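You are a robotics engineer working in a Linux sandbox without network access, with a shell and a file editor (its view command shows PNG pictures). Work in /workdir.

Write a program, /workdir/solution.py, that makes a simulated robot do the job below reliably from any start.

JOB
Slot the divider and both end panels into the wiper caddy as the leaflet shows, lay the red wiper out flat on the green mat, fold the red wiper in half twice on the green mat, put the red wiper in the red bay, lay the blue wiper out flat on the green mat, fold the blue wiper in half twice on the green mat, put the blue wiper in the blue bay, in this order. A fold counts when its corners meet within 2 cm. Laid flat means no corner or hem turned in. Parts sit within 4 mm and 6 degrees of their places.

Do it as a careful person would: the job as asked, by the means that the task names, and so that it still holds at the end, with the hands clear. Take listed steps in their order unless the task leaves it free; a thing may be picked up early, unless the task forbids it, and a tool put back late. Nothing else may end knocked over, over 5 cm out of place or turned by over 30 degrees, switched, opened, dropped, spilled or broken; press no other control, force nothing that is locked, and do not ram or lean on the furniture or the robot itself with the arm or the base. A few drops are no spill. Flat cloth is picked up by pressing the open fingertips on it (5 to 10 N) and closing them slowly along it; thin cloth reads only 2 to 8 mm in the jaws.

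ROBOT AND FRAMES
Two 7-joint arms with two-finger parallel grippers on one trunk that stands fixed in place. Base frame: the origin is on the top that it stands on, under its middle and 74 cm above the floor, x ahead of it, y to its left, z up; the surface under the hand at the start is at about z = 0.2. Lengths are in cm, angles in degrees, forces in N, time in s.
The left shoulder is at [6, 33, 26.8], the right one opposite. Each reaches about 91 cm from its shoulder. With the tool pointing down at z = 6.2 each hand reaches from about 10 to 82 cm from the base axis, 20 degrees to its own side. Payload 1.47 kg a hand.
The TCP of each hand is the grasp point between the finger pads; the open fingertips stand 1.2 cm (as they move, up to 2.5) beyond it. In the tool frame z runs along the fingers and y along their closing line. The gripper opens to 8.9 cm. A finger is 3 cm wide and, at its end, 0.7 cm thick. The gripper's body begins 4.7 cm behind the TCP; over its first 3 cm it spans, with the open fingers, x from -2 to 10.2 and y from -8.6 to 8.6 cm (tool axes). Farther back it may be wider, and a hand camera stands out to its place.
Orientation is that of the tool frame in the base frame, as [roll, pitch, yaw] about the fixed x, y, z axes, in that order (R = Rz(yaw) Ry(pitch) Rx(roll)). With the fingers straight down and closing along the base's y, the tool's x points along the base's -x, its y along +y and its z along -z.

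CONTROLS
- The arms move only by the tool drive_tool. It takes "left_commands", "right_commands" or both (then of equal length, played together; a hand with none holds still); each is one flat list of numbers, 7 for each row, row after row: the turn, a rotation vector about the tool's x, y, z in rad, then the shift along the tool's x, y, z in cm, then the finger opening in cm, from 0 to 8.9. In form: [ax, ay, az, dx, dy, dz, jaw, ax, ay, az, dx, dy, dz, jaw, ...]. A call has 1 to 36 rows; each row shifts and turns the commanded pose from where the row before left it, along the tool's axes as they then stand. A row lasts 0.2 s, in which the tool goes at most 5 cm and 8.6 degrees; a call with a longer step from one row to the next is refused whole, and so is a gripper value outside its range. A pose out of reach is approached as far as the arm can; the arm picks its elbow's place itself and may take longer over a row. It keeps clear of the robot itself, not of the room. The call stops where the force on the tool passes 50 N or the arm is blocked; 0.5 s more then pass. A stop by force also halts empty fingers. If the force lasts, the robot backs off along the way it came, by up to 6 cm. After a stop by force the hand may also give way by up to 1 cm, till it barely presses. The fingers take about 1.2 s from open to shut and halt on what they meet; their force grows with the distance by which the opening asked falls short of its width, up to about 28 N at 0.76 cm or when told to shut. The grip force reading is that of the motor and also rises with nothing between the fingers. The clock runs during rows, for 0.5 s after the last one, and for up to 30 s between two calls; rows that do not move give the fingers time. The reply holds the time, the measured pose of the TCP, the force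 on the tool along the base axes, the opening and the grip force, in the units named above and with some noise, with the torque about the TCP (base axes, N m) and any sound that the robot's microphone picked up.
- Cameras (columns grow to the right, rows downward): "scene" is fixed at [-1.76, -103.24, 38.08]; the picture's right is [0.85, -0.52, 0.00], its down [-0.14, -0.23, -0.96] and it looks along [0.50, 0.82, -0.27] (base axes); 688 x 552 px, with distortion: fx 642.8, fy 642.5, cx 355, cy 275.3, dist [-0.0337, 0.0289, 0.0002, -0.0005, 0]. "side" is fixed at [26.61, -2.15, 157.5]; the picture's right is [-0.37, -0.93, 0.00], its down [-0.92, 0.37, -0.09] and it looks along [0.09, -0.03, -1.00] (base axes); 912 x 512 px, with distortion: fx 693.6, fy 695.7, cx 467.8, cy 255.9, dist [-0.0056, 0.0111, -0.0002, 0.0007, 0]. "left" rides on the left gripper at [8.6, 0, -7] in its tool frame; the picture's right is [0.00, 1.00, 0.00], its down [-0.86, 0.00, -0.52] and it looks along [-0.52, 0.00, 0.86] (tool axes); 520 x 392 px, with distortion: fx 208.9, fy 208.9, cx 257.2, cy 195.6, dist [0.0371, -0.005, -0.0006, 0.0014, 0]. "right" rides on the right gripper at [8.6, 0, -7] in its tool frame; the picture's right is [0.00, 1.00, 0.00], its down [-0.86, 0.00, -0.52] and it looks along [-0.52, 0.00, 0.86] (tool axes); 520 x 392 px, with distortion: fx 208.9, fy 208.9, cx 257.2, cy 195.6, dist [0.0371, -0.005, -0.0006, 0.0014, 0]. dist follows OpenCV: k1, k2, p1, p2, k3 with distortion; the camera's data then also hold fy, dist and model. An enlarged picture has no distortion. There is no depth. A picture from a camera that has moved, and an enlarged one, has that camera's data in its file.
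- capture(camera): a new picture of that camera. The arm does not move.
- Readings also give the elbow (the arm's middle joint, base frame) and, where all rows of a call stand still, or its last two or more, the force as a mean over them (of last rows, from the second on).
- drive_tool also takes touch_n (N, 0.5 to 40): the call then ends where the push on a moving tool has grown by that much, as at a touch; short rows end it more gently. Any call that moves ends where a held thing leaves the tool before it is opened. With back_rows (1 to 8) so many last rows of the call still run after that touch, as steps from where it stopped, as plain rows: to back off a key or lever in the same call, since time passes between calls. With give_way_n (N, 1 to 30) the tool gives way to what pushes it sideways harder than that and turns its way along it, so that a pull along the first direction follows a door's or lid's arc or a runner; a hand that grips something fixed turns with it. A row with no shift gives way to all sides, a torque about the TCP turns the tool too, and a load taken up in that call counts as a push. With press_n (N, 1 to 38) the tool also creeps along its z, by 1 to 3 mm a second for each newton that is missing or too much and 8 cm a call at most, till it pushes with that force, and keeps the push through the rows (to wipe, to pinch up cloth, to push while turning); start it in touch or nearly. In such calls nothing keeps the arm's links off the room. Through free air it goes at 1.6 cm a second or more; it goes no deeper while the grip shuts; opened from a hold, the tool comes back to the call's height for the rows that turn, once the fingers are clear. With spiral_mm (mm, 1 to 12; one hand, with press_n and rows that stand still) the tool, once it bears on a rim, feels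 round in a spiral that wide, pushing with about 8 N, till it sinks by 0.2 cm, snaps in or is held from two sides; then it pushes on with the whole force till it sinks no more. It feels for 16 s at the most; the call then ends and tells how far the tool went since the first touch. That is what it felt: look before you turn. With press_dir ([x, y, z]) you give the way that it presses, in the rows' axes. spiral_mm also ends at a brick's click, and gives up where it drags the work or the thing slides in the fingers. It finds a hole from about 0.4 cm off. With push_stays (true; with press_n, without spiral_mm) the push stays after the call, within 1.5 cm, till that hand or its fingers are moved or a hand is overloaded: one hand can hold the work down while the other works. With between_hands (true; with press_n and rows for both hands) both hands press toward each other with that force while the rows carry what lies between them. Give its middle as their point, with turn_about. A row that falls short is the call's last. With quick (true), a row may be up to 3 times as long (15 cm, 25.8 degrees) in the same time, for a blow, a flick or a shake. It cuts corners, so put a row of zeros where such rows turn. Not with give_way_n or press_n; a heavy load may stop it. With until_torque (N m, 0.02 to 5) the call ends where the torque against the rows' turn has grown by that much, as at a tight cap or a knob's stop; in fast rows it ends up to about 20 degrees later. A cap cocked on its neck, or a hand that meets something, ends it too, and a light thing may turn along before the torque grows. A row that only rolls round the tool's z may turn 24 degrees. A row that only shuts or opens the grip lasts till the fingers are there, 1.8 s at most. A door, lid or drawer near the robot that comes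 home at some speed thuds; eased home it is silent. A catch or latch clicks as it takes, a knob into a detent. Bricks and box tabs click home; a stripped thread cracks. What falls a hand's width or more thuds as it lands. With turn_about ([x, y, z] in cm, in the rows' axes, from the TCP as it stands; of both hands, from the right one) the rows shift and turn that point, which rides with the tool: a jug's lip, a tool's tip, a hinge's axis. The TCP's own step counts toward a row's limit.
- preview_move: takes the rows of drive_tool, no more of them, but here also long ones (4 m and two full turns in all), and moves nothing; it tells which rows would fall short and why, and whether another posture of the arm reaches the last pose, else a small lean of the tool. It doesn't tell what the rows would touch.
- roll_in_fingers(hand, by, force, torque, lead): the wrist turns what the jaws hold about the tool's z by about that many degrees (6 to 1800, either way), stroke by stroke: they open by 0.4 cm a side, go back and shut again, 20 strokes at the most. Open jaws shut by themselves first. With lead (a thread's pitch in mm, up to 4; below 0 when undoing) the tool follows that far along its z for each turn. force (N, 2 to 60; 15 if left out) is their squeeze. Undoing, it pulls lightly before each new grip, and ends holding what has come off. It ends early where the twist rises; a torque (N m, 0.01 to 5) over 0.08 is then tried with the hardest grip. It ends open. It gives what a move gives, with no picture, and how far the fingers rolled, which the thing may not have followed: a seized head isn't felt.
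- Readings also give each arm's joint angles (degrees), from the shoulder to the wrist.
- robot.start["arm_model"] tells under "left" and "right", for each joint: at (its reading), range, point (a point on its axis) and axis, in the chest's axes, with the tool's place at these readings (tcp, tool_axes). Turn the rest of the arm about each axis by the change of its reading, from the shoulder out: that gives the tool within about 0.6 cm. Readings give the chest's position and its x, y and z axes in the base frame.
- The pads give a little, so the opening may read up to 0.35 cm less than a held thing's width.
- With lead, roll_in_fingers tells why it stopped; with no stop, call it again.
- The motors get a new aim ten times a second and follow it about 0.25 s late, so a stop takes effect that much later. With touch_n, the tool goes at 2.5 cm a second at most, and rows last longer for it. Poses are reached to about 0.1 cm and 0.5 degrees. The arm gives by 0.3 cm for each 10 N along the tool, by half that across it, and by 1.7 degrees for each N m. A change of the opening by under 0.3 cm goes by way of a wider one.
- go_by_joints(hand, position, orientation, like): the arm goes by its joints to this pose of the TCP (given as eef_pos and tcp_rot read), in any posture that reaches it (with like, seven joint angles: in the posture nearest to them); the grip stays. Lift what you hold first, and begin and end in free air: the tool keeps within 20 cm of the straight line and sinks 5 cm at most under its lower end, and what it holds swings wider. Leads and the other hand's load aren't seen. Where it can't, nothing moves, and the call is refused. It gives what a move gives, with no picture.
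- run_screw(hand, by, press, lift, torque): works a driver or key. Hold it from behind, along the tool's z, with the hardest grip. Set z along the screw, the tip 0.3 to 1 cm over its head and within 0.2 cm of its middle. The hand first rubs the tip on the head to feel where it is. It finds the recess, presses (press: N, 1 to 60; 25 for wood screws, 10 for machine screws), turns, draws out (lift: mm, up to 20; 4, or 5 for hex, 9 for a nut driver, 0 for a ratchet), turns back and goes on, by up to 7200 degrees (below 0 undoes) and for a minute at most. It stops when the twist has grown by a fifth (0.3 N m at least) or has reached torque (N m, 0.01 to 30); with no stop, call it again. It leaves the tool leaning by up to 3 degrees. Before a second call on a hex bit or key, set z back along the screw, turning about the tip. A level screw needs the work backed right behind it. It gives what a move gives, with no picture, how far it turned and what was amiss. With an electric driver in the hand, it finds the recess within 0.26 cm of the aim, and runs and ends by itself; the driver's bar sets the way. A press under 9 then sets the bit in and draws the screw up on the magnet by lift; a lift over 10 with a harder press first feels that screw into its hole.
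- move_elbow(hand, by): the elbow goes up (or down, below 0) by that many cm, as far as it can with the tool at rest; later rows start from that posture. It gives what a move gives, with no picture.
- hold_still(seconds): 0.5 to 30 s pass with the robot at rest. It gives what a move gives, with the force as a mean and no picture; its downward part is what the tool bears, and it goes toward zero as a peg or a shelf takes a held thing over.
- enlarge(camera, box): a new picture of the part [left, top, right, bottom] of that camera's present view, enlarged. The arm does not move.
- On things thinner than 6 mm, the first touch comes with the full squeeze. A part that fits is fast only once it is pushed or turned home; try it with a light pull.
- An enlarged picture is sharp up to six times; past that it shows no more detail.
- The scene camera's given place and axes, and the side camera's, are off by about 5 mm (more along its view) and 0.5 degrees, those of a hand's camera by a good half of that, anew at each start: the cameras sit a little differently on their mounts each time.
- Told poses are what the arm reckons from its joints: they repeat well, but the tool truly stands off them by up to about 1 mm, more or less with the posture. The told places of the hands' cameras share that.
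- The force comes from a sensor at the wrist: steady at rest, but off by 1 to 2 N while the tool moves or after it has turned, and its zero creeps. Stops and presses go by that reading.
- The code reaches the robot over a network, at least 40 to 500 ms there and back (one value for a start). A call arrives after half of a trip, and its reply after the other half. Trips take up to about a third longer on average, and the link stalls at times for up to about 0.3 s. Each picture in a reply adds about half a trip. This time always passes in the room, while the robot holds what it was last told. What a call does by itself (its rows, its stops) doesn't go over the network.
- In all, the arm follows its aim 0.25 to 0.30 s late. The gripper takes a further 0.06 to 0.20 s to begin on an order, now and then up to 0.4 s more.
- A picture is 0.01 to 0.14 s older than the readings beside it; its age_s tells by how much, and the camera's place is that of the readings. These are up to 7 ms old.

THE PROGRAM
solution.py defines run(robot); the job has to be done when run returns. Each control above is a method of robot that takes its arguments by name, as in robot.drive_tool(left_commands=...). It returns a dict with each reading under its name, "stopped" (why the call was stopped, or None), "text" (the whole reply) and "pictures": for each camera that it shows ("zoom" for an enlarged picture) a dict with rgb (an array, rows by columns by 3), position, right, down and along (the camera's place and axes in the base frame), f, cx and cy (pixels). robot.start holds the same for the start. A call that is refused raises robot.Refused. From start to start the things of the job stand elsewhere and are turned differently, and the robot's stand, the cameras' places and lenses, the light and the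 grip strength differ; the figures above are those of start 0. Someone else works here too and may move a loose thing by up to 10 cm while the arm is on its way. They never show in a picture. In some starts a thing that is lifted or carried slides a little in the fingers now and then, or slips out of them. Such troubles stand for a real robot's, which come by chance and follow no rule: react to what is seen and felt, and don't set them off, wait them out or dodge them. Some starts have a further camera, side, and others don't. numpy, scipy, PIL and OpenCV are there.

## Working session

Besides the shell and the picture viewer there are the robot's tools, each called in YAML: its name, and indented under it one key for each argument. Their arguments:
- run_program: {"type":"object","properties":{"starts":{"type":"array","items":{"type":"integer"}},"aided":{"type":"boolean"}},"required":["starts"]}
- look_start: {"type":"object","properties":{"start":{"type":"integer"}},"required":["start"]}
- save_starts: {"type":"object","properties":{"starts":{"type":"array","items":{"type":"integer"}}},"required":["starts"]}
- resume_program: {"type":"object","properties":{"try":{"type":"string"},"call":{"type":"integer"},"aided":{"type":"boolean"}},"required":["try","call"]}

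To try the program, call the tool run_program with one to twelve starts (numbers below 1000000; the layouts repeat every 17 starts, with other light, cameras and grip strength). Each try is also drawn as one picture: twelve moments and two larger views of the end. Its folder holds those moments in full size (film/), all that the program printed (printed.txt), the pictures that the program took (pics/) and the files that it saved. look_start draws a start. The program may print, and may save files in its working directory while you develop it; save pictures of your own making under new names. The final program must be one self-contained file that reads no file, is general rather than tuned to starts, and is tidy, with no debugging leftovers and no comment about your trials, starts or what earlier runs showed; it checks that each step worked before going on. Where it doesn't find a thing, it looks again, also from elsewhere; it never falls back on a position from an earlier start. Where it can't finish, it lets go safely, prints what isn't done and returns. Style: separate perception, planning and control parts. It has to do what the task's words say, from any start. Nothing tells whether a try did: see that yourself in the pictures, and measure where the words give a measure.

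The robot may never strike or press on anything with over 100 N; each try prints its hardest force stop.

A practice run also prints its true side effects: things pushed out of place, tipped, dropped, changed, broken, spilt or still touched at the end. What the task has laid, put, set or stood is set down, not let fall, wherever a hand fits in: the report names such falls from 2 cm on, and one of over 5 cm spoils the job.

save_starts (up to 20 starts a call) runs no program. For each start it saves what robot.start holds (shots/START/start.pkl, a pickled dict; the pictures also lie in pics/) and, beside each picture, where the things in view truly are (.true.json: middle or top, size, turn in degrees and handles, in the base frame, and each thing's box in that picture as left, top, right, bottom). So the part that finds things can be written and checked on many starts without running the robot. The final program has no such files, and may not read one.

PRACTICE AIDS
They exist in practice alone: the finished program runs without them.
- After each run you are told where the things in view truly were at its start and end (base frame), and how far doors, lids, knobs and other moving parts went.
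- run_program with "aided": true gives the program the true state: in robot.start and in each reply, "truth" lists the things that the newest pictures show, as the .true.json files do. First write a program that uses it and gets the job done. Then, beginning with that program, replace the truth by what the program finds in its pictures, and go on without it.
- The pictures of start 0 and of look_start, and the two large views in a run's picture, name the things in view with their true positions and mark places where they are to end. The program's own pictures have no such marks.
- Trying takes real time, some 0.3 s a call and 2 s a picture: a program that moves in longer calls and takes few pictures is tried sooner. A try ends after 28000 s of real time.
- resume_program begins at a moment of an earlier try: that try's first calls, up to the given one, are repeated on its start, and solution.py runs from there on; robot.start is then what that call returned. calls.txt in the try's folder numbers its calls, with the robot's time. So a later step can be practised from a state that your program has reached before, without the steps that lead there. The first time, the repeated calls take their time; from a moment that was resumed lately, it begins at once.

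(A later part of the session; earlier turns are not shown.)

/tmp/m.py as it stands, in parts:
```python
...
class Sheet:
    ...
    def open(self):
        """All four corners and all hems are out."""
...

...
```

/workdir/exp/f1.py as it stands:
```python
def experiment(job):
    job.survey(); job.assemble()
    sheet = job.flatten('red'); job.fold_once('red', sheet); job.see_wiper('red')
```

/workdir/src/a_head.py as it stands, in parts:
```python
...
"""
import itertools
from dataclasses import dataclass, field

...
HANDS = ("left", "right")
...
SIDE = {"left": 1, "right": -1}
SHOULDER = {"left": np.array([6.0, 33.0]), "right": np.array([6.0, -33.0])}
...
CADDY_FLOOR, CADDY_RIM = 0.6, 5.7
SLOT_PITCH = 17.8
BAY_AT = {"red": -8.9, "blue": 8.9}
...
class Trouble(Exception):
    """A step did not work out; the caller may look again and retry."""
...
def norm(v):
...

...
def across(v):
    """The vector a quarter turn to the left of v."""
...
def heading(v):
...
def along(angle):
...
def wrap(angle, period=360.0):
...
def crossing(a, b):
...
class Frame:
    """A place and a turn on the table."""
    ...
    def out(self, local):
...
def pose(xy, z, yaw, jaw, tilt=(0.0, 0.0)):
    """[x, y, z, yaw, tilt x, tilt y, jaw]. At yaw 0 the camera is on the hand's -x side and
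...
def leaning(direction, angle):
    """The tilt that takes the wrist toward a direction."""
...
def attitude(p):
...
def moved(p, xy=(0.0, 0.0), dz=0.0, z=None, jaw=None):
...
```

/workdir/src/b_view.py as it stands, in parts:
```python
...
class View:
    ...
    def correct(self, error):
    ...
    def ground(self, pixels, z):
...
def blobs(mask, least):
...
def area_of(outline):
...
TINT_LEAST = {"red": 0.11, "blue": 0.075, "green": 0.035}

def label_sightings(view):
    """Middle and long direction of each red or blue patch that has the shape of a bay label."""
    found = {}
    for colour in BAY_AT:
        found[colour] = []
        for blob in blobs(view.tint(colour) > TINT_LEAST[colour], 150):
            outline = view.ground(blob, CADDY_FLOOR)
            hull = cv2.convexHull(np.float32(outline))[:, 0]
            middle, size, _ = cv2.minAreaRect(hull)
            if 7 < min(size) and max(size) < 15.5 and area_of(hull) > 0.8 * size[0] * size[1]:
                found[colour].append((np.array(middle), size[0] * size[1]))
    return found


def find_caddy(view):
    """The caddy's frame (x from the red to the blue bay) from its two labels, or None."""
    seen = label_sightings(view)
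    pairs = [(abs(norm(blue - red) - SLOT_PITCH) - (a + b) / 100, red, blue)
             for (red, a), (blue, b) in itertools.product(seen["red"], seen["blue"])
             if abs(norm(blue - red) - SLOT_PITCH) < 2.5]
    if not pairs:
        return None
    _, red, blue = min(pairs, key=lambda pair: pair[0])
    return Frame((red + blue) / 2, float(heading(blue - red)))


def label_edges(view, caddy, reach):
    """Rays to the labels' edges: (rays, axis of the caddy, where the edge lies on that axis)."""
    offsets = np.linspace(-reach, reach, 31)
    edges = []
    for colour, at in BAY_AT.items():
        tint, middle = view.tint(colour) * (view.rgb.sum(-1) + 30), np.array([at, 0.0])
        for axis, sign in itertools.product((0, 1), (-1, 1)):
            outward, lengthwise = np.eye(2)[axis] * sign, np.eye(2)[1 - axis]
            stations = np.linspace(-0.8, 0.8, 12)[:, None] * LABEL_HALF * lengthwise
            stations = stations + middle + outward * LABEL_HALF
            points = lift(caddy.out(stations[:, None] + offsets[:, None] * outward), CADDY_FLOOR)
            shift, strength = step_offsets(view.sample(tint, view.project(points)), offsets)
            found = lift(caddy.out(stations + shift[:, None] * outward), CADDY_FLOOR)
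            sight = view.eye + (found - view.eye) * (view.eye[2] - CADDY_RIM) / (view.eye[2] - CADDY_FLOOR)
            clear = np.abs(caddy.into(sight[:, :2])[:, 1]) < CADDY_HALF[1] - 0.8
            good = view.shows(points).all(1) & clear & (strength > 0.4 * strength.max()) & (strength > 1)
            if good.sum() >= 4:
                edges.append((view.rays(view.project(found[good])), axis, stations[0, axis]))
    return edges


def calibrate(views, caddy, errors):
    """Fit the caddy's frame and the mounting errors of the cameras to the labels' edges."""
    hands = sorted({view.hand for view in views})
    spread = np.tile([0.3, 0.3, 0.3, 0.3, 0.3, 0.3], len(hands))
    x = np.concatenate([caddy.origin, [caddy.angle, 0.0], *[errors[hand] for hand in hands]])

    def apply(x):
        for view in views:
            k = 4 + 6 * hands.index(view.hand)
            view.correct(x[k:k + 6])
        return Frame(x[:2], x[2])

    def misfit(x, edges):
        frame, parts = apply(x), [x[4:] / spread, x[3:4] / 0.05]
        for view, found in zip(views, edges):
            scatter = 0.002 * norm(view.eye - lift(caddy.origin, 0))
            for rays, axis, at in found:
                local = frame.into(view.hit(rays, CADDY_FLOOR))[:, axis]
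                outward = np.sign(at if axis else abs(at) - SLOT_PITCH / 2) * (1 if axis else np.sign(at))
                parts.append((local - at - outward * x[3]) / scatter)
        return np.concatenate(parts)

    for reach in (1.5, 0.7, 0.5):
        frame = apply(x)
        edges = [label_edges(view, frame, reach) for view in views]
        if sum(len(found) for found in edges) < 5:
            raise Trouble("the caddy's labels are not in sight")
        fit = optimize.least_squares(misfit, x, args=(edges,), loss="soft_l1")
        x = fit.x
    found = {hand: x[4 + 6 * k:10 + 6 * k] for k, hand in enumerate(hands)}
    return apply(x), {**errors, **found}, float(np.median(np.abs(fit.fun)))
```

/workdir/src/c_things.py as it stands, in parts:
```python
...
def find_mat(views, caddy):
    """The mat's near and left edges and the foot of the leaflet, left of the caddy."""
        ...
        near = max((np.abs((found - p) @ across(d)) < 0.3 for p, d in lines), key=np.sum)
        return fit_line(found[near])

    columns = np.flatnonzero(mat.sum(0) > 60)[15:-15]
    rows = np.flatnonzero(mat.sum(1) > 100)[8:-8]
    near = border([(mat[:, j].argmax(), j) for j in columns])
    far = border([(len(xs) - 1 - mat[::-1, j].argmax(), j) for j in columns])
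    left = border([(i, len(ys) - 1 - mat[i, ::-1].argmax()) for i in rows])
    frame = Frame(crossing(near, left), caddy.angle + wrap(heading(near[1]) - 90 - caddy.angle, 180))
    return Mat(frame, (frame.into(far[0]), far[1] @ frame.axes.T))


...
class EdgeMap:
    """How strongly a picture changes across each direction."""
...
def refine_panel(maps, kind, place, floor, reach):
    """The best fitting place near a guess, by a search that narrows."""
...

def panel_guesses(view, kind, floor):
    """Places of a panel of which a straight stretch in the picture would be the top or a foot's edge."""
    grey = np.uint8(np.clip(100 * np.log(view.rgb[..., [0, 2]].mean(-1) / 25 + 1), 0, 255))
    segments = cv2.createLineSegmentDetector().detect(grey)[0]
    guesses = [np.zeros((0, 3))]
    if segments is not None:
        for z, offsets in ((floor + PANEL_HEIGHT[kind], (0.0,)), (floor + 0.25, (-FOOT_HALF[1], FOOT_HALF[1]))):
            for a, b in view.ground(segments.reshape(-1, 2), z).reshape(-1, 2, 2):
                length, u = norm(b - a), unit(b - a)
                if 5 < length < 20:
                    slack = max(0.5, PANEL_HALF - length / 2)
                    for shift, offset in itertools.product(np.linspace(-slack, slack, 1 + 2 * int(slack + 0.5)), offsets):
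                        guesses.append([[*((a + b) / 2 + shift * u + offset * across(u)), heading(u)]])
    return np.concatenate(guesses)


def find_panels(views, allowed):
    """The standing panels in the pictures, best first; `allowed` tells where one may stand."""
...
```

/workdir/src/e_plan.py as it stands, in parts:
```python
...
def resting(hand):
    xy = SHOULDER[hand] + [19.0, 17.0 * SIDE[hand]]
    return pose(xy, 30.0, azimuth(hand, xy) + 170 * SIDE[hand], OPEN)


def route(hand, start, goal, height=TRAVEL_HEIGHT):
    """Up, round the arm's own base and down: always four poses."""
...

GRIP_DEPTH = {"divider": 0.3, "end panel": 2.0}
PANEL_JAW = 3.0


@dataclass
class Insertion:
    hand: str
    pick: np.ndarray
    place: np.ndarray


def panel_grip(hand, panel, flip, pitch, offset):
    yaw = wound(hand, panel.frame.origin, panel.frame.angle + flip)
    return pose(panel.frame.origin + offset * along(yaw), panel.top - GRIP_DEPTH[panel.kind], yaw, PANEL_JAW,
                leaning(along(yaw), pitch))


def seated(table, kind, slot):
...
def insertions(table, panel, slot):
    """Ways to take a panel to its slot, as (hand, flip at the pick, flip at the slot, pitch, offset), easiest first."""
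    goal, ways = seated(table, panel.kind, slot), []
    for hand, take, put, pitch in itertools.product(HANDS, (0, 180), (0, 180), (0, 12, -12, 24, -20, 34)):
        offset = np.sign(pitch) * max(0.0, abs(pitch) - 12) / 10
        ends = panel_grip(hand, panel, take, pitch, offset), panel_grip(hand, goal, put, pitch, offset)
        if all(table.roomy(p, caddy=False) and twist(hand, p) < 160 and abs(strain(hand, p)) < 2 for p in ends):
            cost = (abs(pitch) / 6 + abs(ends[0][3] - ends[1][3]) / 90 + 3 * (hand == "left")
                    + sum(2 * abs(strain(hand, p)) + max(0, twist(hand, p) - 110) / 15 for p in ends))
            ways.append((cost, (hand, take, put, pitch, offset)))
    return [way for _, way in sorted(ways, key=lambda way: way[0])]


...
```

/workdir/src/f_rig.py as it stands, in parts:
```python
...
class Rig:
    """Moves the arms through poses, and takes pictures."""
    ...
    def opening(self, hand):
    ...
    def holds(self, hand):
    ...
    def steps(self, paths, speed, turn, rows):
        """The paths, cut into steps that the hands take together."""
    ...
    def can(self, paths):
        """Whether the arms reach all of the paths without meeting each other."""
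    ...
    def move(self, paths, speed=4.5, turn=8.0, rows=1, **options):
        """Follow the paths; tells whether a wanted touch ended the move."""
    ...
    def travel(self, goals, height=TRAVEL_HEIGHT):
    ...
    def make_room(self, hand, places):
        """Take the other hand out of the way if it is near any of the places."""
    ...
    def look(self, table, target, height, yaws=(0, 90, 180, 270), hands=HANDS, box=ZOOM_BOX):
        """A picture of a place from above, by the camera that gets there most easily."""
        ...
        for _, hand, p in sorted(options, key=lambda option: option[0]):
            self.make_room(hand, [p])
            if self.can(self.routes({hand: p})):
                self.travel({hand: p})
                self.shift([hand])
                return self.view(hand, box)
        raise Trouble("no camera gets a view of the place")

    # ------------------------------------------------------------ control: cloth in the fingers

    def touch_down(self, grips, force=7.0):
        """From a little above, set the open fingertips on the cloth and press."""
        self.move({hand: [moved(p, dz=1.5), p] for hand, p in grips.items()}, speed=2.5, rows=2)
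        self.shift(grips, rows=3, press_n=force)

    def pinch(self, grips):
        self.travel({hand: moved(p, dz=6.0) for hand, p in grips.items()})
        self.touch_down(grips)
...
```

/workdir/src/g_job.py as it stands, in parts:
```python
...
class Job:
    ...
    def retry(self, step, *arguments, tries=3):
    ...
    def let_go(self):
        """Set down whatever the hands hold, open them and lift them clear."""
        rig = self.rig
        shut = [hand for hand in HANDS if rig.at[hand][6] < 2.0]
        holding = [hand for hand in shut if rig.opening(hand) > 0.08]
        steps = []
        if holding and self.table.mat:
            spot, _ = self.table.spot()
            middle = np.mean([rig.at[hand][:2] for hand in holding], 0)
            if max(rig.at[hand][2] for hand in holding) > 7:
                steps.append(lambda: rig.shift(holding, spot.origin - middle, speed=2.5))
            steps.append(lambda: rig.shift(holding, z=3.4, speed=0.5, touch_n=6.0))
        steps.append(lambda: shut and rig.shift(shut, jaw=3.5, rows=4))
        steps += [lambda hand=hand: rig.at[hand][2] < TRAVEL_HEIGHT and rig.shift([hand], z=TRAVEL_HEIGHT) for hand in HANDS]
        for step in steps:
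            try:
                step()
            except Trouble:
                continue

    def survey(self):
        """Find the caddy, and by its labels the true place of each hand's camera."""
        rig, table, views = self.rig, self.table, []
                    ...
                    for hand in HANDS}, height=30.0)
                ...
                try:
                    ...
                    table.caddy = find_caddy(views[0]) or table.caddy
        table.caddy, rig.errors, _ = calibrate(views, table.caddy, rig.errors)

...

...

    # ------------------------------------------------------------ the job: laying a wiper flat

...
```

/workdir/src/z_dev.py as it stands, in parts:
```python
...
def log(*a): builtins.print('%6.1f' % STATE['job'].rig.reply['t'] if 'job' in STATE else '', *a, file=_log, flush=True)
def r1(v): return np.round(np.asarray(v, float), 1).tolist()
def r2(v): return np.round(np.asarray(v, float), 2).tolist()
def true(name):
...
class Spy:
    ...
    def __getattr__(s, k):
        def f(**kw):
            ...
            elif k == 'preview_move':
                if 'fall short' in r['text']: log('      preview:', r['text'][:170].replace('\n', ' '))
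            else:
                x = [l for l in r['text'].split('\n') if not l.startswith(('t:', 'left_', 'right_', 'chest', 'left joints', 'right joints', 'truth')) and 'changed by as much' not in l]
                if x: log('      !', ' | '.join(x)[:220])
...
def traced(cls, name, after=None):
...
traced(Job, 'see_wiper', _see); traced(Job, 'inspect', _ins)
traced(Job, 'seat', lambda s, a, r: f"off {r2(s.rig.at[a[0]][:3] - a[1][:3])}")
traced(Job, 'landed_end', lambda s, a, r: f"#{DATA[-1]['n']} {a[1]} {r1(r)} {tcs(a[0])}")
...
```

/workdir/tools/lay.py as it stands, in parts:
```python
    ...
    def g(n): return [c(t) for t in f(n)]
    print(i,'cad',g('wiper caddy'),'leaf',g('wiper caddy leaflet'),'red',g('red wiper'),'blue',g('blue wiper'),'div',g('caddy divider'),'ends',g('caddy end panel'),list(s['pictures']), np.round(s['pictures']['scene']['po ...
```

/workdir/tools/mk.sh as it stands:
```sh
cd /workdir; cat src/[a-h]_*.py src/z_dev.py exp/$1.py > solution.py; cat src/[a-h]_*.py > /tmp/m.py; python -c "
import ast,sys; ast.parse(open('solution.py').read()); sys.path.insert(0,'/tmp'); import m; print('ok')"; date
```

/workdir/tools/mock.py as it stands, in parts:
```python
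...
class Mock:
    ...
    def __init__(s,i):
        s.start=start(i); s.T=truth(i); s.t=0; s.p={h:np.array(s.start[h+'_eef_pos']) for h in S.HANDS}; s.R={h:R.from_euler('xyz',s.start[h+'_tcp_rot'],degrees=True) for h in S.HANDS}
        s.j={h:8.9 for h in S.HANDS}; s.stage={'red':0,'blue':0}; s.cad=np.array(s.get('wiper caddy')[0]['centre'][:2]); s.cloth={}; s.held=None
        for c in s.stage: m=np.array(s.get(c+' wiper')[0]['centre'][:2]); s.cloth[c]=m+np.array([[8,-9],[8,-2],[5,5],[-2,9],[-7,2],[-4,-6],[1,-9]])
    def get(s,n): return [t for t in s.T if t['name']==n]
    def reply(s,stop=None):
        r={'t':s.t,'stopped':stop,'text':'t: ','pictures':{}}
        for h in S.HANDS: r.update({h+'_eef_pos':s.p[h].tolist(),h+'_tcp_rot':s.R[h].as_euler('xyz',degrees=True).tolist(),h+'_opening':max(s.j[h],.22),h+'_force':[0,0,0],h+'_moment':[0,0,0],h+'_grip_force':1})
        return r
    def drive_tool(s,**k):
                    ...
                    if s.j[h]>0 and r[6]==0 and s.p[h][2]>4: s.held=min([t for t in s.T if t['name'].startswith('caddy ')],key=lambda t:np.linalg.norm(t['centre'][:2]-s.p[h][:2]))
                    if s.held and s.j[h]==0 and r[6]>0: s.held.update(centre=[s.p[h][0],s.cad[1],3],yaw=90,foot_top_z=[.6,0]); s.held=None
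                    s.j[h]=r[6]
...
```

View /workdir/runs/025_start1/film.png

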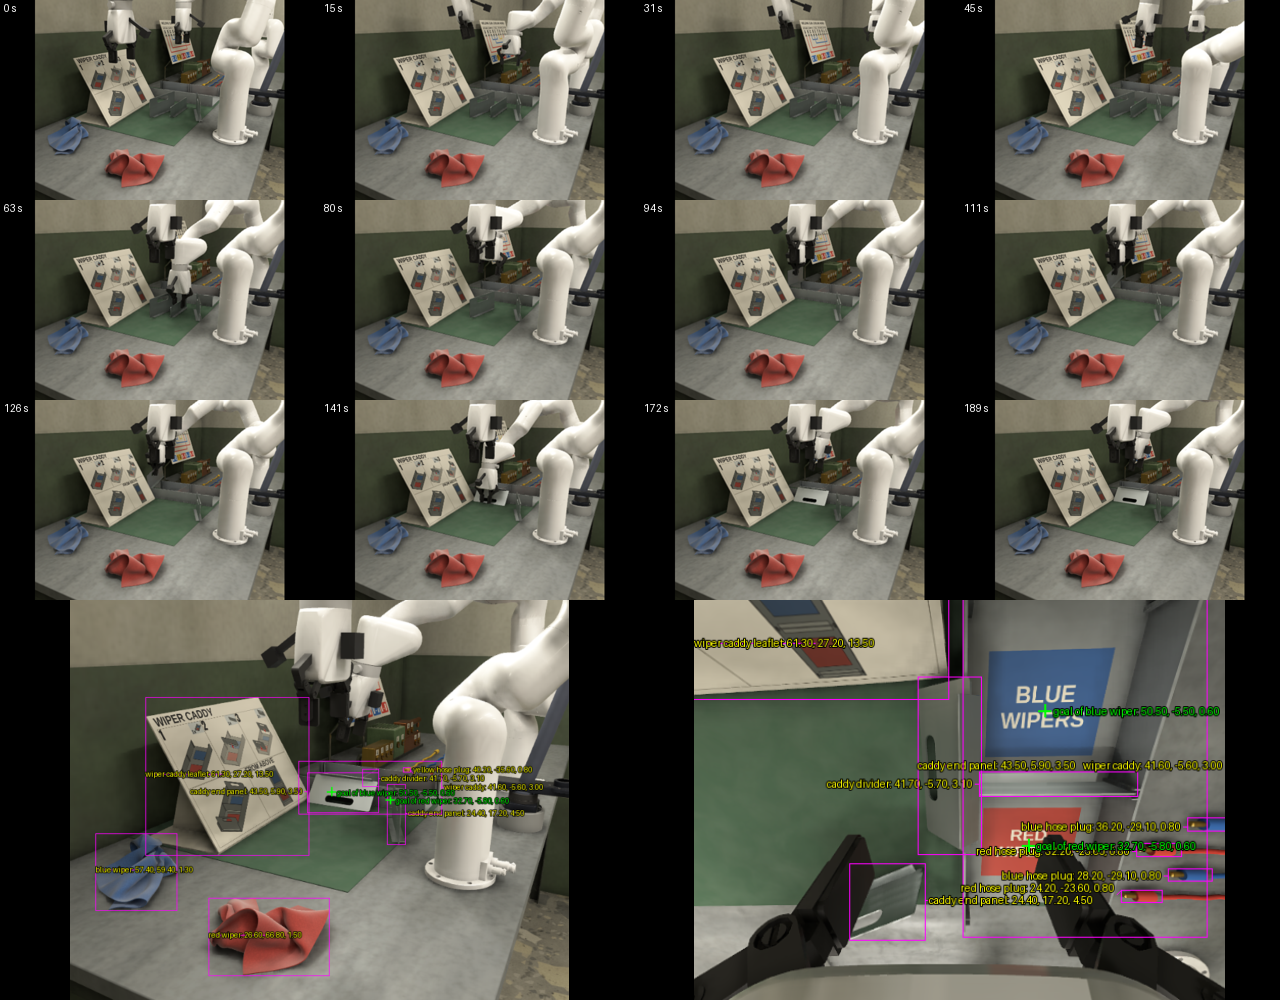

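```bash
cd /workdir; python - <<'E'
import re
def sub(path, a, b, n=1):
    s=open(path).read(); assert a in s, (path, a[:60]); open(path,'w').write(s.replace(a,b,n))
# ---- perception: caddy with one label
sub('src/b_view.py','''def label_sightings(view):
    """Middle and long direction of each red or blue patch that has the shape of a bay label."""
    found = {}
    for colour in BAY_AT:
        found[colour] = []
        for blob in blobs(view.tint(colour) > TINT_LEAST[colour], 150):
            outline = view.ground(blob, CADDY_FLOOR)
            hull = cv2.convexHull(np.float32(outline))[:, 0]
            middle, size, _ = cv2.minAreaRect(hull)
            if 7 < min(size) and max(size) < 15.5 and area_of(hull) > 0.8 * size[0] * size[1]:
                found[colour].append((np.array(middle), size[0] * size[1]))
    return found


def find_caddy(view):
    """The caddy's frame (x from the red to the blue bay) from its two labels, or None."""
    seen = label_sightings(view)
    pairs = [(abs(norm(blue - red) - SLOT_PITCH) - (a + b) / 100, red, blue)
             for (red, a), (blue, b) in itertools.product(seen["red"], seen["blue"])
             if abs(norm(blue - red) - SLOT_PITCH) < 2.5]
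    if not pairs:
        return None
    _, red, blue = min(pairs, key=lambda pair: pair[0])
    return Frame((red + blue) / 2, float(heading(blue - red)))


def label_edges(view, caddy, reach):
''','''def label_sightings(view, colour):
    """Middle, area and turn of each patch of a colour that has the shape of a bay label."""
    found = []
    for blob in blobs(view.tint(colour) > TINT_LEAST[colour], 150):
        hull = cv2.convexHull(np.float32(view.ground(blob, CADDY_FLOOR)))[:, 0]
        middle, size, turn = cv2.minAreaRect(hull)
        if 7 < min(size) and max(size) < 15.5 and area_of(hull) > 0.8 * size[0] * size[1]:
            found.append((np.array(middle), size[0] * size[1], turn))
    return found


def find_caddy(view):
    """The caddy's frame (x from the red to the blue bay) from its two labels, or None."""
    pairs = [(abs(norm(blue - red) - SLOT_PITCH) - (a + b) / 100, red, blue)
             for (red, a, _), (blue, b, _) in itertools.product(*(label_sightings(view, c) for c in BAY_AT))
             if abs(norm(blue - red) - SLOT_PITCH) < 2.5]
    if not pairs:
        return None
    _, red, blue = min(pairs, key=lambda pair: pair[0])
    return Frame((red + blue) / 2, float(heading(blue - red)))


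def follow_caddy(view, caddy, colour):
    """The caddy's frame from one label, given where it stood before."""
    expected = caddy.out([BAY_AT[colour], 0.0])
    middle, _, turn = min(label_sightings(view, colour), key=lambda seen: norm(seen[0] - expected),
                          default=(None, 0, 0))
    if middle is None or norm(middle - expected) > 14:
        raise Trouble(f"the label of the {colour} bay is not in sight")
    if norm(middle - expected) > 1.0:
        angle = caddy.angle + wrap(turn - caddy.angle, 90)
        caddy = Frame(middle - BAY_AT[colour] * along(angle), angle)
    return caddy


def label_edges(view, caddy, reach, colours):
''')
sub('src/b_view.py','''    for colour, at in BAY_AT.items():
        tint, middle = view.tint(colour) * (view.rgb.sum(-1) + 30), np.array([at, 0.0])
''','''    for colour in colours:
        tint, middle = view.tint(colour) * (view.rgb.sum(-1) + 30), np.array([BAY_AT[colour], 0.0])
''')
sub('src/b_view.py','''def calibrate(views, caddy, errors):
    """Fit the caddy's frame and the mounting errors of the cameras to the labels' edges."""
    hands = sorted({view.hand for view in views})
    spread = np.tile([0.3, 0.3, 0.3, 0.3, 0.3, 0.3], len(hands))
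    x = np.concatenate([caddy.origin, [caddy.angle, 0.0], *[errors[hand] for hand in hands]])

    def apply(x):
        for view in views:
            k = 4 + 6 * hands.index(view.hand)
            view.correct(x[k:k + 6])
        return Frame(x[:2], x[2])

    def misfit(x, edges):
        frame, parts = apply(x), [x[4:] / spread, x[3:4] / 0.05]
''','''def fit_caddy(views, caddy, colours=tuple(BAY_AT), hands=()):
    """Fit the caddy's frame, and the mounting errors of these hands' cameras, to the labels' edges."""
    x = np.concatenate([caddy.origin, [caddy.angle, 0.0], np.zeros(6 * len(hands))])

    def apply(x):
        for view in views:
            if view.hand in hands:
                k = 4 + 6 * hands.index(view.hand)
                view.correct(x[k:k + 6])
        return Frame(x[:2], x[2])

    def misfit(x, edges):
        frame, parts = apply(x), [x[4:] / 0.3, x[3:4] / 0.05, (x[:3] - before) / 3.0]
''')
sub('src/b_view.py','''        frame = apply(x)
        edges = [label_edges(view, frame, reach) for view in views]
        if sum(len(found) for found in edges) < 5:
            raise Trouble("the caddy's labels are not in sight")
        fit = optimize.least_squares(misfit, x, args=(edges,), loss="soft_l1")
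        x = fit.x
    found = {hand: x[4 + 6 * k:10 + 6 * k] for k, hand in enumerate(hands)}
    return apply(x), {**errors, **found}, float(np.median(np.abs(fit.fun)))
''','''        frame, before = apply(x), x[:3]
        edges = [label_edges(view, frame, reach, colours) for view in views]
        if sum(len(found) for found in edges) < (5 if hands else 3):
            raise Trouble("the caddy's labels are not in sight")
        x = optimize.least_squares(misfit, x, args=(edges,), loss="soft_l1").x
    return apply(x), {hand: x[4 + 6 * k:10 + 6 * k] for k, hand in enumerate(hands)}
''')
sub('src/c_things.py','''    frame = Frame(crossing(near, left), caddy.angle + wrap(heading(near[1]) - 90 - caddy.angle, 180))
''','''    if abs(near[1] @ left[1]) > 0.04 or abs(near[1] @ across(far[1])) > 0.25:
        raise Trouble("the edges of the green mat do not fit together")
    frame = Frame(crossing(near, left), caddy.angle + wrap(heading(near[1]) - 90 - caddy.angle, 180))
''')
# ---- planning
sub('src/e_plan.py','''    xy = SHOULDER[hand] + [19.0, 17.0 * SIDE[hand]]
    return pose(xy, 30.0,''','''    xy = SHOULDER[hand] + [26.0, 21.0 * SIDE[hand]]
    return pose(xy, 32.0,''')
sub('src/e_plan.py','''GRIP_DEPTH = {"divider": 0.3, "end panel": 2.0}
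PANEL_JAW = 3.0


@dataclass
class Insertion:
    hand: str
    pick: np.ndarray
    place: np.ndarray
''','''SLOTS = (("divider", 0.0), ("end panel", SLOT_PITCH), ("end panel", -SLOT_PITCH))
GRIP_DEPTH = {"divider": 1.4, "end panel": 2.0}
PANEL_JAW = 3.0
PANEL_HOLDS = ((0, 0.0), (12, 0.0), (-12, 0.0), (24, 1.2), (-20, -0.8), (34, 2.2), (12, 4.5), (24, 5.0), (36, 5.5),
               (-12, -4.5), (48, 6.5))
''')
sub('src/e_plan.py','''    for hand, take, put, pitch in itertools.product(HANDS, (0, 180), (0, 180), (0, 12, -12, 24, -20, 34)):
        offset = np.sign(pitch) * max(0.0, abs(pitch) - 12) / 10
''','''    for hand, take, put, (pitch, offset) in itertools.product(HANDS, (0, 180), (0, 180), PANEL_HOLDS):
''')
sub('src/e_plan.py','''            cost = (abs(pitch) / 6 + abs(ends''','''            cost = (abs(pitch) / 6 + abs(offset) / 2 + abs(ends''')
sub('src/e_plan.py','''    return pose(panel.frame.origin + offset * along(yaw), panel.top - GRIP_DEPTH[panel.kind], yaw, PANEL_JAW,
                leaning(along(yaw), pitch))''','''    depth = GRIP_DEPTH[panel.kind] * (1.0 if pitch < 30 else 0.6)
    return pose(panel.frame.origin + offset * along(yaw), panel.top - depth, yaw, PANEL_JAW, leaning(along(yaw), pitch))''')
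# ---- job
s=open('src/g_job.py').read()
a=s.index("        table.caddy, rig.errors, _ = calibrate"); b=s.index("    # ------------------------------------------------------------ the job: laying a wiper flat")
s=s[:a]+'''        table.caddy, errors = fit_caddy(views, table.caddy, hands=sorted({view.hand for view in views}))
        rig.errors.update(errors)

    def look_over_mat(self, shift=0.0):
        """Measure the mat and find the panels that stand about."""
        rig, table = self.rig, self.table
        views = [rig.look(table, table.caddy.out([-9.0 + shift, 27.0 + 5 * k]), 40,
                          [table.caddy.angle + turn, table.caddy.angle + turn + 180], box=None)
                 for k, turn in enumerate((270, 0))]
        table.mat = find_mat(views, table.caddy)
        self.loose = find_panels(views, table.beside_caddy)

    def choose_panel(self, kind, slot):
        """A standing panel of a kind; for the far slot the farther one of two."""
        for shift in (0.0, -8.0, 6.0, -14.0, None):
            fitting = [p for p in self.loose if p.kind == kind and p.score > 0.42]
            if fitting:
                return max(fitting[:2 if slot > 0 else 1], key=lambda p: p.frame.origin[0])
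            if shift is not None:
                with contextlib.suppress(Trouble):
                    self.look_over_mat(shift)
        raise Trouble(f"no standing {kind} was found")

    def inspect(self, hand, panel, yaw):
        """Look down on a panel; gives it as it stands now, and the picture."""
        view = self.rig.look(self.table, panel.frame.origin - 2.5 * along(yaw), panel.top + 19.0,
                             [yaw, yaw + 180, yaw + 90, yaw - 90], [hand])
        return measure_panel(view, panel)

    def is_seated(self, kind, slot):
        """Look into the caddy, take up where it stands now, and tell whether the panel sits in its slot."""
        rig, table = self.rig, self.table
        view = rig.look(table, table.caddy.out([0.7 * slot, 0.0]), 33.0, [table.caddy.angle + 90, table.caddy.angle + 270])
        caddy = follow_caddy(view, table.caddy, "red" if slot < 0 else "blue")
        table.caddy, _ = fit_caddy([view], caddy)
        goal = seated(table, kind, slot)
        found = measure_panel(view, goal)
        return (found.score > 0.3 and norm(found.frame.origin - goal.frame.origin) < 0.6
                and abs(wrap(found.frame.angle - goal.frame.angle, 180)) < 3)

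    def plan_insertion(self, panel, slot):
        rig, goal = self.rig, seated(self.table, panel.kind, slot)
        for hand, take, put, pitch, offset in insertions(self.table, panel, slot):
            pick, place = panel_grip(hand, panel, take, pitch, offset), panel_grip(hand, goal, put, pitch, offset)
            rig.make_room(hand, [pick, place])
            if rig.can({hand: route(hand, rig.at[hand], pick) + route(hand, pick, place, place[2] + CARRY_OVER)}):
                return hand, (take, pitch, offset), pick, place
        raise Trouble(f"the {panel.kind} is out of reach")

    def insert(self, kind, slot):
        rig, panel = self.rig, self.choose_panel(kind, slot)
        others, self.loose = [p for p in self.loose if p is not panel], []
        hand, hold, pick, place = self.plan_insertion(panel, slot)
        panel = self.inspect(hand, panel, pick[3])
        if panel.score < 0.42:
            raise Trouble(f"the {kind} has been moved")
        pick = panel_grip(hand, panel, *hold)
        rig.make_room(hand, [pick, place])
        rig.take_panel(hand, pick)
        if not rig.set_panel(hand, place):
            rig.set_panel(hand, pick, anyhow=True)
            raise Trouble(f"the {kind} does not go into its slot")
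        self.loose = others

    def fit_panel(self, kind, slot):
        for _ in range(6):
            try:
                self.insert(kind, slot)
            except Trouble:
                self.let_go()
            if self.retry(self.is_seated, kind, slot):
                return
        raise Trouble(f"a {kind} is not in its slot")

    def assemble(self):
        for kind, slot in SLOTS:
            self.fit_panel(kind, slot)

'''+s[b:]
s=s.replace('"""Look down on a panel; gives it as it stands now, and the picture."""','"""Look down on a panel; gives it as it stands now."""')
s=s.replace('''            if max(rig.at[hand][2] for hand in holding) > 7:
''','''            if max(rig.at[hand][2] for hand in holding) > 7:
                steps.append(lambda: rig.shift(holding, z=32.0, speed=2.5))
''')
open('src/g_job.py','w').write(s)
sub('src/a_head.py','import itertools\n','import contextlib\nimport itertools\n')
sub('src/e_plan.py','PANEL_JAW = 3.0\n','PANEL_JAW, CARRY_OVER = 3.0, 9.8\n')
sub('src/c_things.py','''def panel_guesses(''','''def measure_panel(view, panel):
    """A panel's exact place from a close picture, given roughly where it is."""
    for blur, reach in ((2.0, (0.7,)), (0.8, (0.35, 0.15, 0.06))):
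        place = np.append(panel.frame.origin, panel.frame.angle)
        panel = refine_panel([EdgeMap(view, blur)], panel.kind, place, panel.floor, reach)
    return panel


def panel_guesses(''')
sub('src/f_rig.py','''    # ------------------------------------------------------------ control: cloth in the fingers
''','''    # ------------------------------------------------------------ control: panels in the fingers

    def take_panel(self, hand, grip):
        self.travel({hand: moved(grip, dz=7.0)})
        if self.move({hand: grip}, speed=1.0, touch_n=8.0):
            raise Trouble("the fingers met something at a panel")
        self.shift([hand], jaw=0.0)
        self.shift([hand], rows=2)
        if not self.holds(hand):
            raise Trouble("the fingers missed a panel")

    def set_panel(self, hand, place, anyhow=False):
        """Carry the held panel over a place and lower it; let it go if it gets all the way down."""
        place = moved(place, jaw=0.0)
        self.move({hand: route(hand, self.at[hand], moved(place, dz=6.2), place[2] + CARRY_OVER)}, speed=2.5, turn=6.0)
        self.move({hand: moved(place, dz=-1.0)}, speed=0.4, touch_n=6.0)
        if self.at[hand][2] > place[2] + 0.6 and not anyhow:
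            return False
        self.shift([hand], jaw=2.5, rows=5)
        self.shift([hand], dz=9.0)
        return True

    # ------------------------------------------------------------ control: cloth in the fingers
''')
# ---- dev
s=open('src/z_dev.py').read()
s=s.replace("'right joints', 'truth'))","'right joints', 'truth', 'head pan'))")
s=s.replace("""grip {r1(a[2])}\"""","""yaw {a[2]:.0f}\"""")
s=s.replace("""traced(Job, 'seat', lambda s, a, r: f"off {r2(s.rig.at[a[0]][:3] - a[1][:3])}")
""","""traced(Job, 'plan_insertion', lambda s, a, r: f"{r[0]} {r[1]} pick {r1(r[2][:4])} place {r1(r[3][:4])}")
_mp = measure_panel
def measure_panel(view, panel):
    r = STATE['mp'] = _mp(view, panel); return r
def _seated(s, a, r):
    g = seated(s.table, *a); m = STATE['mp']; T = true('caddy ' + a[0]); C = true('wiper caddy')
    k = min(T, key=lambda t: norm(np.array(t['centre'][:2]) - g.frame.origin)) if T else None
    return f"#{DATA[-1]['n']} {r} score {m.score:.2f} off {r2(m.frame.origin - g.frame.origin)} {m.frame.angle - g.frame.angle:.1f} caddy {r2(s.table.caddy.origin)} {s.table.caddy.angle:.1f} TRUE {C and (C[0]['centre'], C[0]['yaw'])} {k and (k['centre'], k['yaw'], k['tilt'])}"
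traced(Job, 'is_seated', _seated)
_mv = Rig.move
def _move(s, paths, *a, **k):
    if k.get('touch_n') == 6.0 and STATE.get('tag') == 'insert' and STATE.get('inhand'):
        h = next(iter(paths)); s.view(h, None); T = true('caddy divider') + true('caddy end panel')
        t = min(T, key=lambda t: norm(np.array(t['centre']) - s.at[h][:3])) if T else None
        if t: log('    in hand', r2(attitude(s.at[h]).inv().apply(t['centre'] - s.at[h][:3])), 'yaw', r1(wrap(t['yaw'] - s.at[h][3], 180)), 'tilt', t['tilt'], t['foot_top_z'], 'open', s.opening(h), s.reply[h + '_grip_force'])
        r = _mv(s, paths, *a, **k); log('    landed', r, r2(s.at[h][2] - paths[h][2] - 1)); return r
    return _mv(s, paths, *a, **k)
Rig.move = _move
""")
s=s.replace("if 'fall short' in r['text']: log('      preview:', r['text'][:170].replace('\\n', ' '))","if 'fall short' in r['text']: log('      preview:', r['text'][:120].replace('\\n', ' '))")
open('src/z_dev.py','w').write(s)
open('exp/p1.py','w').write('''def experiment(job):
    STATE['inhand'] = True
    job.survey(); job.assemble()
''')
E
sh tools/mk.sh p1; python tools/mock.py 0 2>&1 | tail -5; head -30 /tmp/mock/log.txt | cut -c1-200
```

```text
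ok
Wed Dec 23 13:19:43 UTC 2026
    raise Trouble(f"a {kind} is not in its slot")
sol.Trouble: a divider is not in its slot

 227.2 end; real 5

  21.8   survey [41.5, -41.0] -0.00 {'left': [-0.02, 0.02, 0.03, -0.05, -0.04, 0.0], 'right': [-0.02, -0.01, -0.01, 0.01, -0.03, -0.02]}
  21.8 > insert divider 0.0
  29.4   look_over_mat [21.5, 13.5] -0.0 room 14.7 spot [36.2, -1.7] [('end panel', 0.74, [41.1, -18.8]), ('end panel', 0.68, [24.3, -4.5]), ('divider', 0.62, [24.1, -22.0]), ('divider', 0.39, [22.9, 
  33.8   plan_insertion right (0, 0, 0.0) pick [24.1, -22.0, 3.8, -172.0] place [41.5, -41.0, 4.2, -90.0]
  37.6   inspect 0.49
  54.0     landed False -1.0
  59.2   is_seated #10 False score 0.09 off [0.68, 1.85] -0.8 caddy [41.5, -41.02] -0.0 TRUE [] None
  59.2 > insert divider 0.0
  66.8   look_over_mat [21.5, 13.5] -0.0 room 14.7 spot [36.2, -1.8] [('end panel', 0.74, [41.2, -18.8]), ('end panel', 0.7, [24.4, -4.4]), ('divider', 0.62, [24.2, -22.0]), ('divider', 0.37, [22.8, 5
  66.8   plan_insertion right (0, 0, 0.0) pick [24.2, -22.0, 3.8, -172.1] place [41.5, -41.0, 4.2, -90.0]
  71.2   inspect 0.50
  87.6     landed False -1.0
  92.8   is_seated #15 False score 0.09 off [-0.63, 1.85] -0.7 caddy [41.5, -41.0] -0.0 TRUE [] None
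  92.8 > insert divider 0.0
 100.4   look_over_mat [21.5, 13.5] -0.0 room 14.7 spot [36.2, -1.8] [('end panel', 0.75, [41.2, -18.8]), ('end panel', 0.7, [24.3, -4.4]), ('divider', 0.62, [24.2, -22.0]), ('divider', 0.37, [22.8, 5
 100.4   plan_insertion right (0, 0, 0.0) pick [24.2, -22.0, 3.8, -172.1] place [41.5, -41.0, 4.2, -90.0]
 104.8   inspect 0.47
 121.2     landed False -1.0
 126.4   is_seated #20 False score 0.09 off [-0.69, 1.85] -0.8 caddy [41.5, -41.03] -0.0 TRUE [] None
 126.4 > insert divider 0.0
 134.0   look_over_mat [21.5, 13.5] -0.0 room 14.7 spot [36.2, -1.8] [('end panel', 0.75, [41.2, -18.8]), ('end panel', 0.7, [24.4, -4.4]), ('divider', 0.62, [24.2, -22.0]), ('divider', 0.37, [22.8, 5
 134.0   plan_insertion right (0, 0, 0.0) pick [24.2, -22.0, 3.8, -172.1] place [41.5, -41.0, 4.2, -90.0]
 138.4   inspect 0.47
 154.8     landed False -1.0
 160.0   is_seated #25 False score 0.09 off [0.39, 1.85] -0.1 caddy [41.5, -40.99] 0.1 TRUE [] None
 160.0 > insert divider 0.0
 167.6   look_over_mat [21.4, 13.5] 0.1 room 14.7 spot [36.2, -1.8] [('end panel', 0.75, [41.2, -18.8]), ('end panel', 0.69, [24.3, -4.4]), ('divider', 0.62, [24.1, -22.0]), ('divider', 0.37, [22.8, 5
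 167.6   plan_insertion right (0, 0, 0.0) pick [24.1, -22.0, 3.8, -172.1] place [41.5, -41.0, 4.2, -89.9]
 172.0   inspect 0.50
 188.4     landed False -1.0
```

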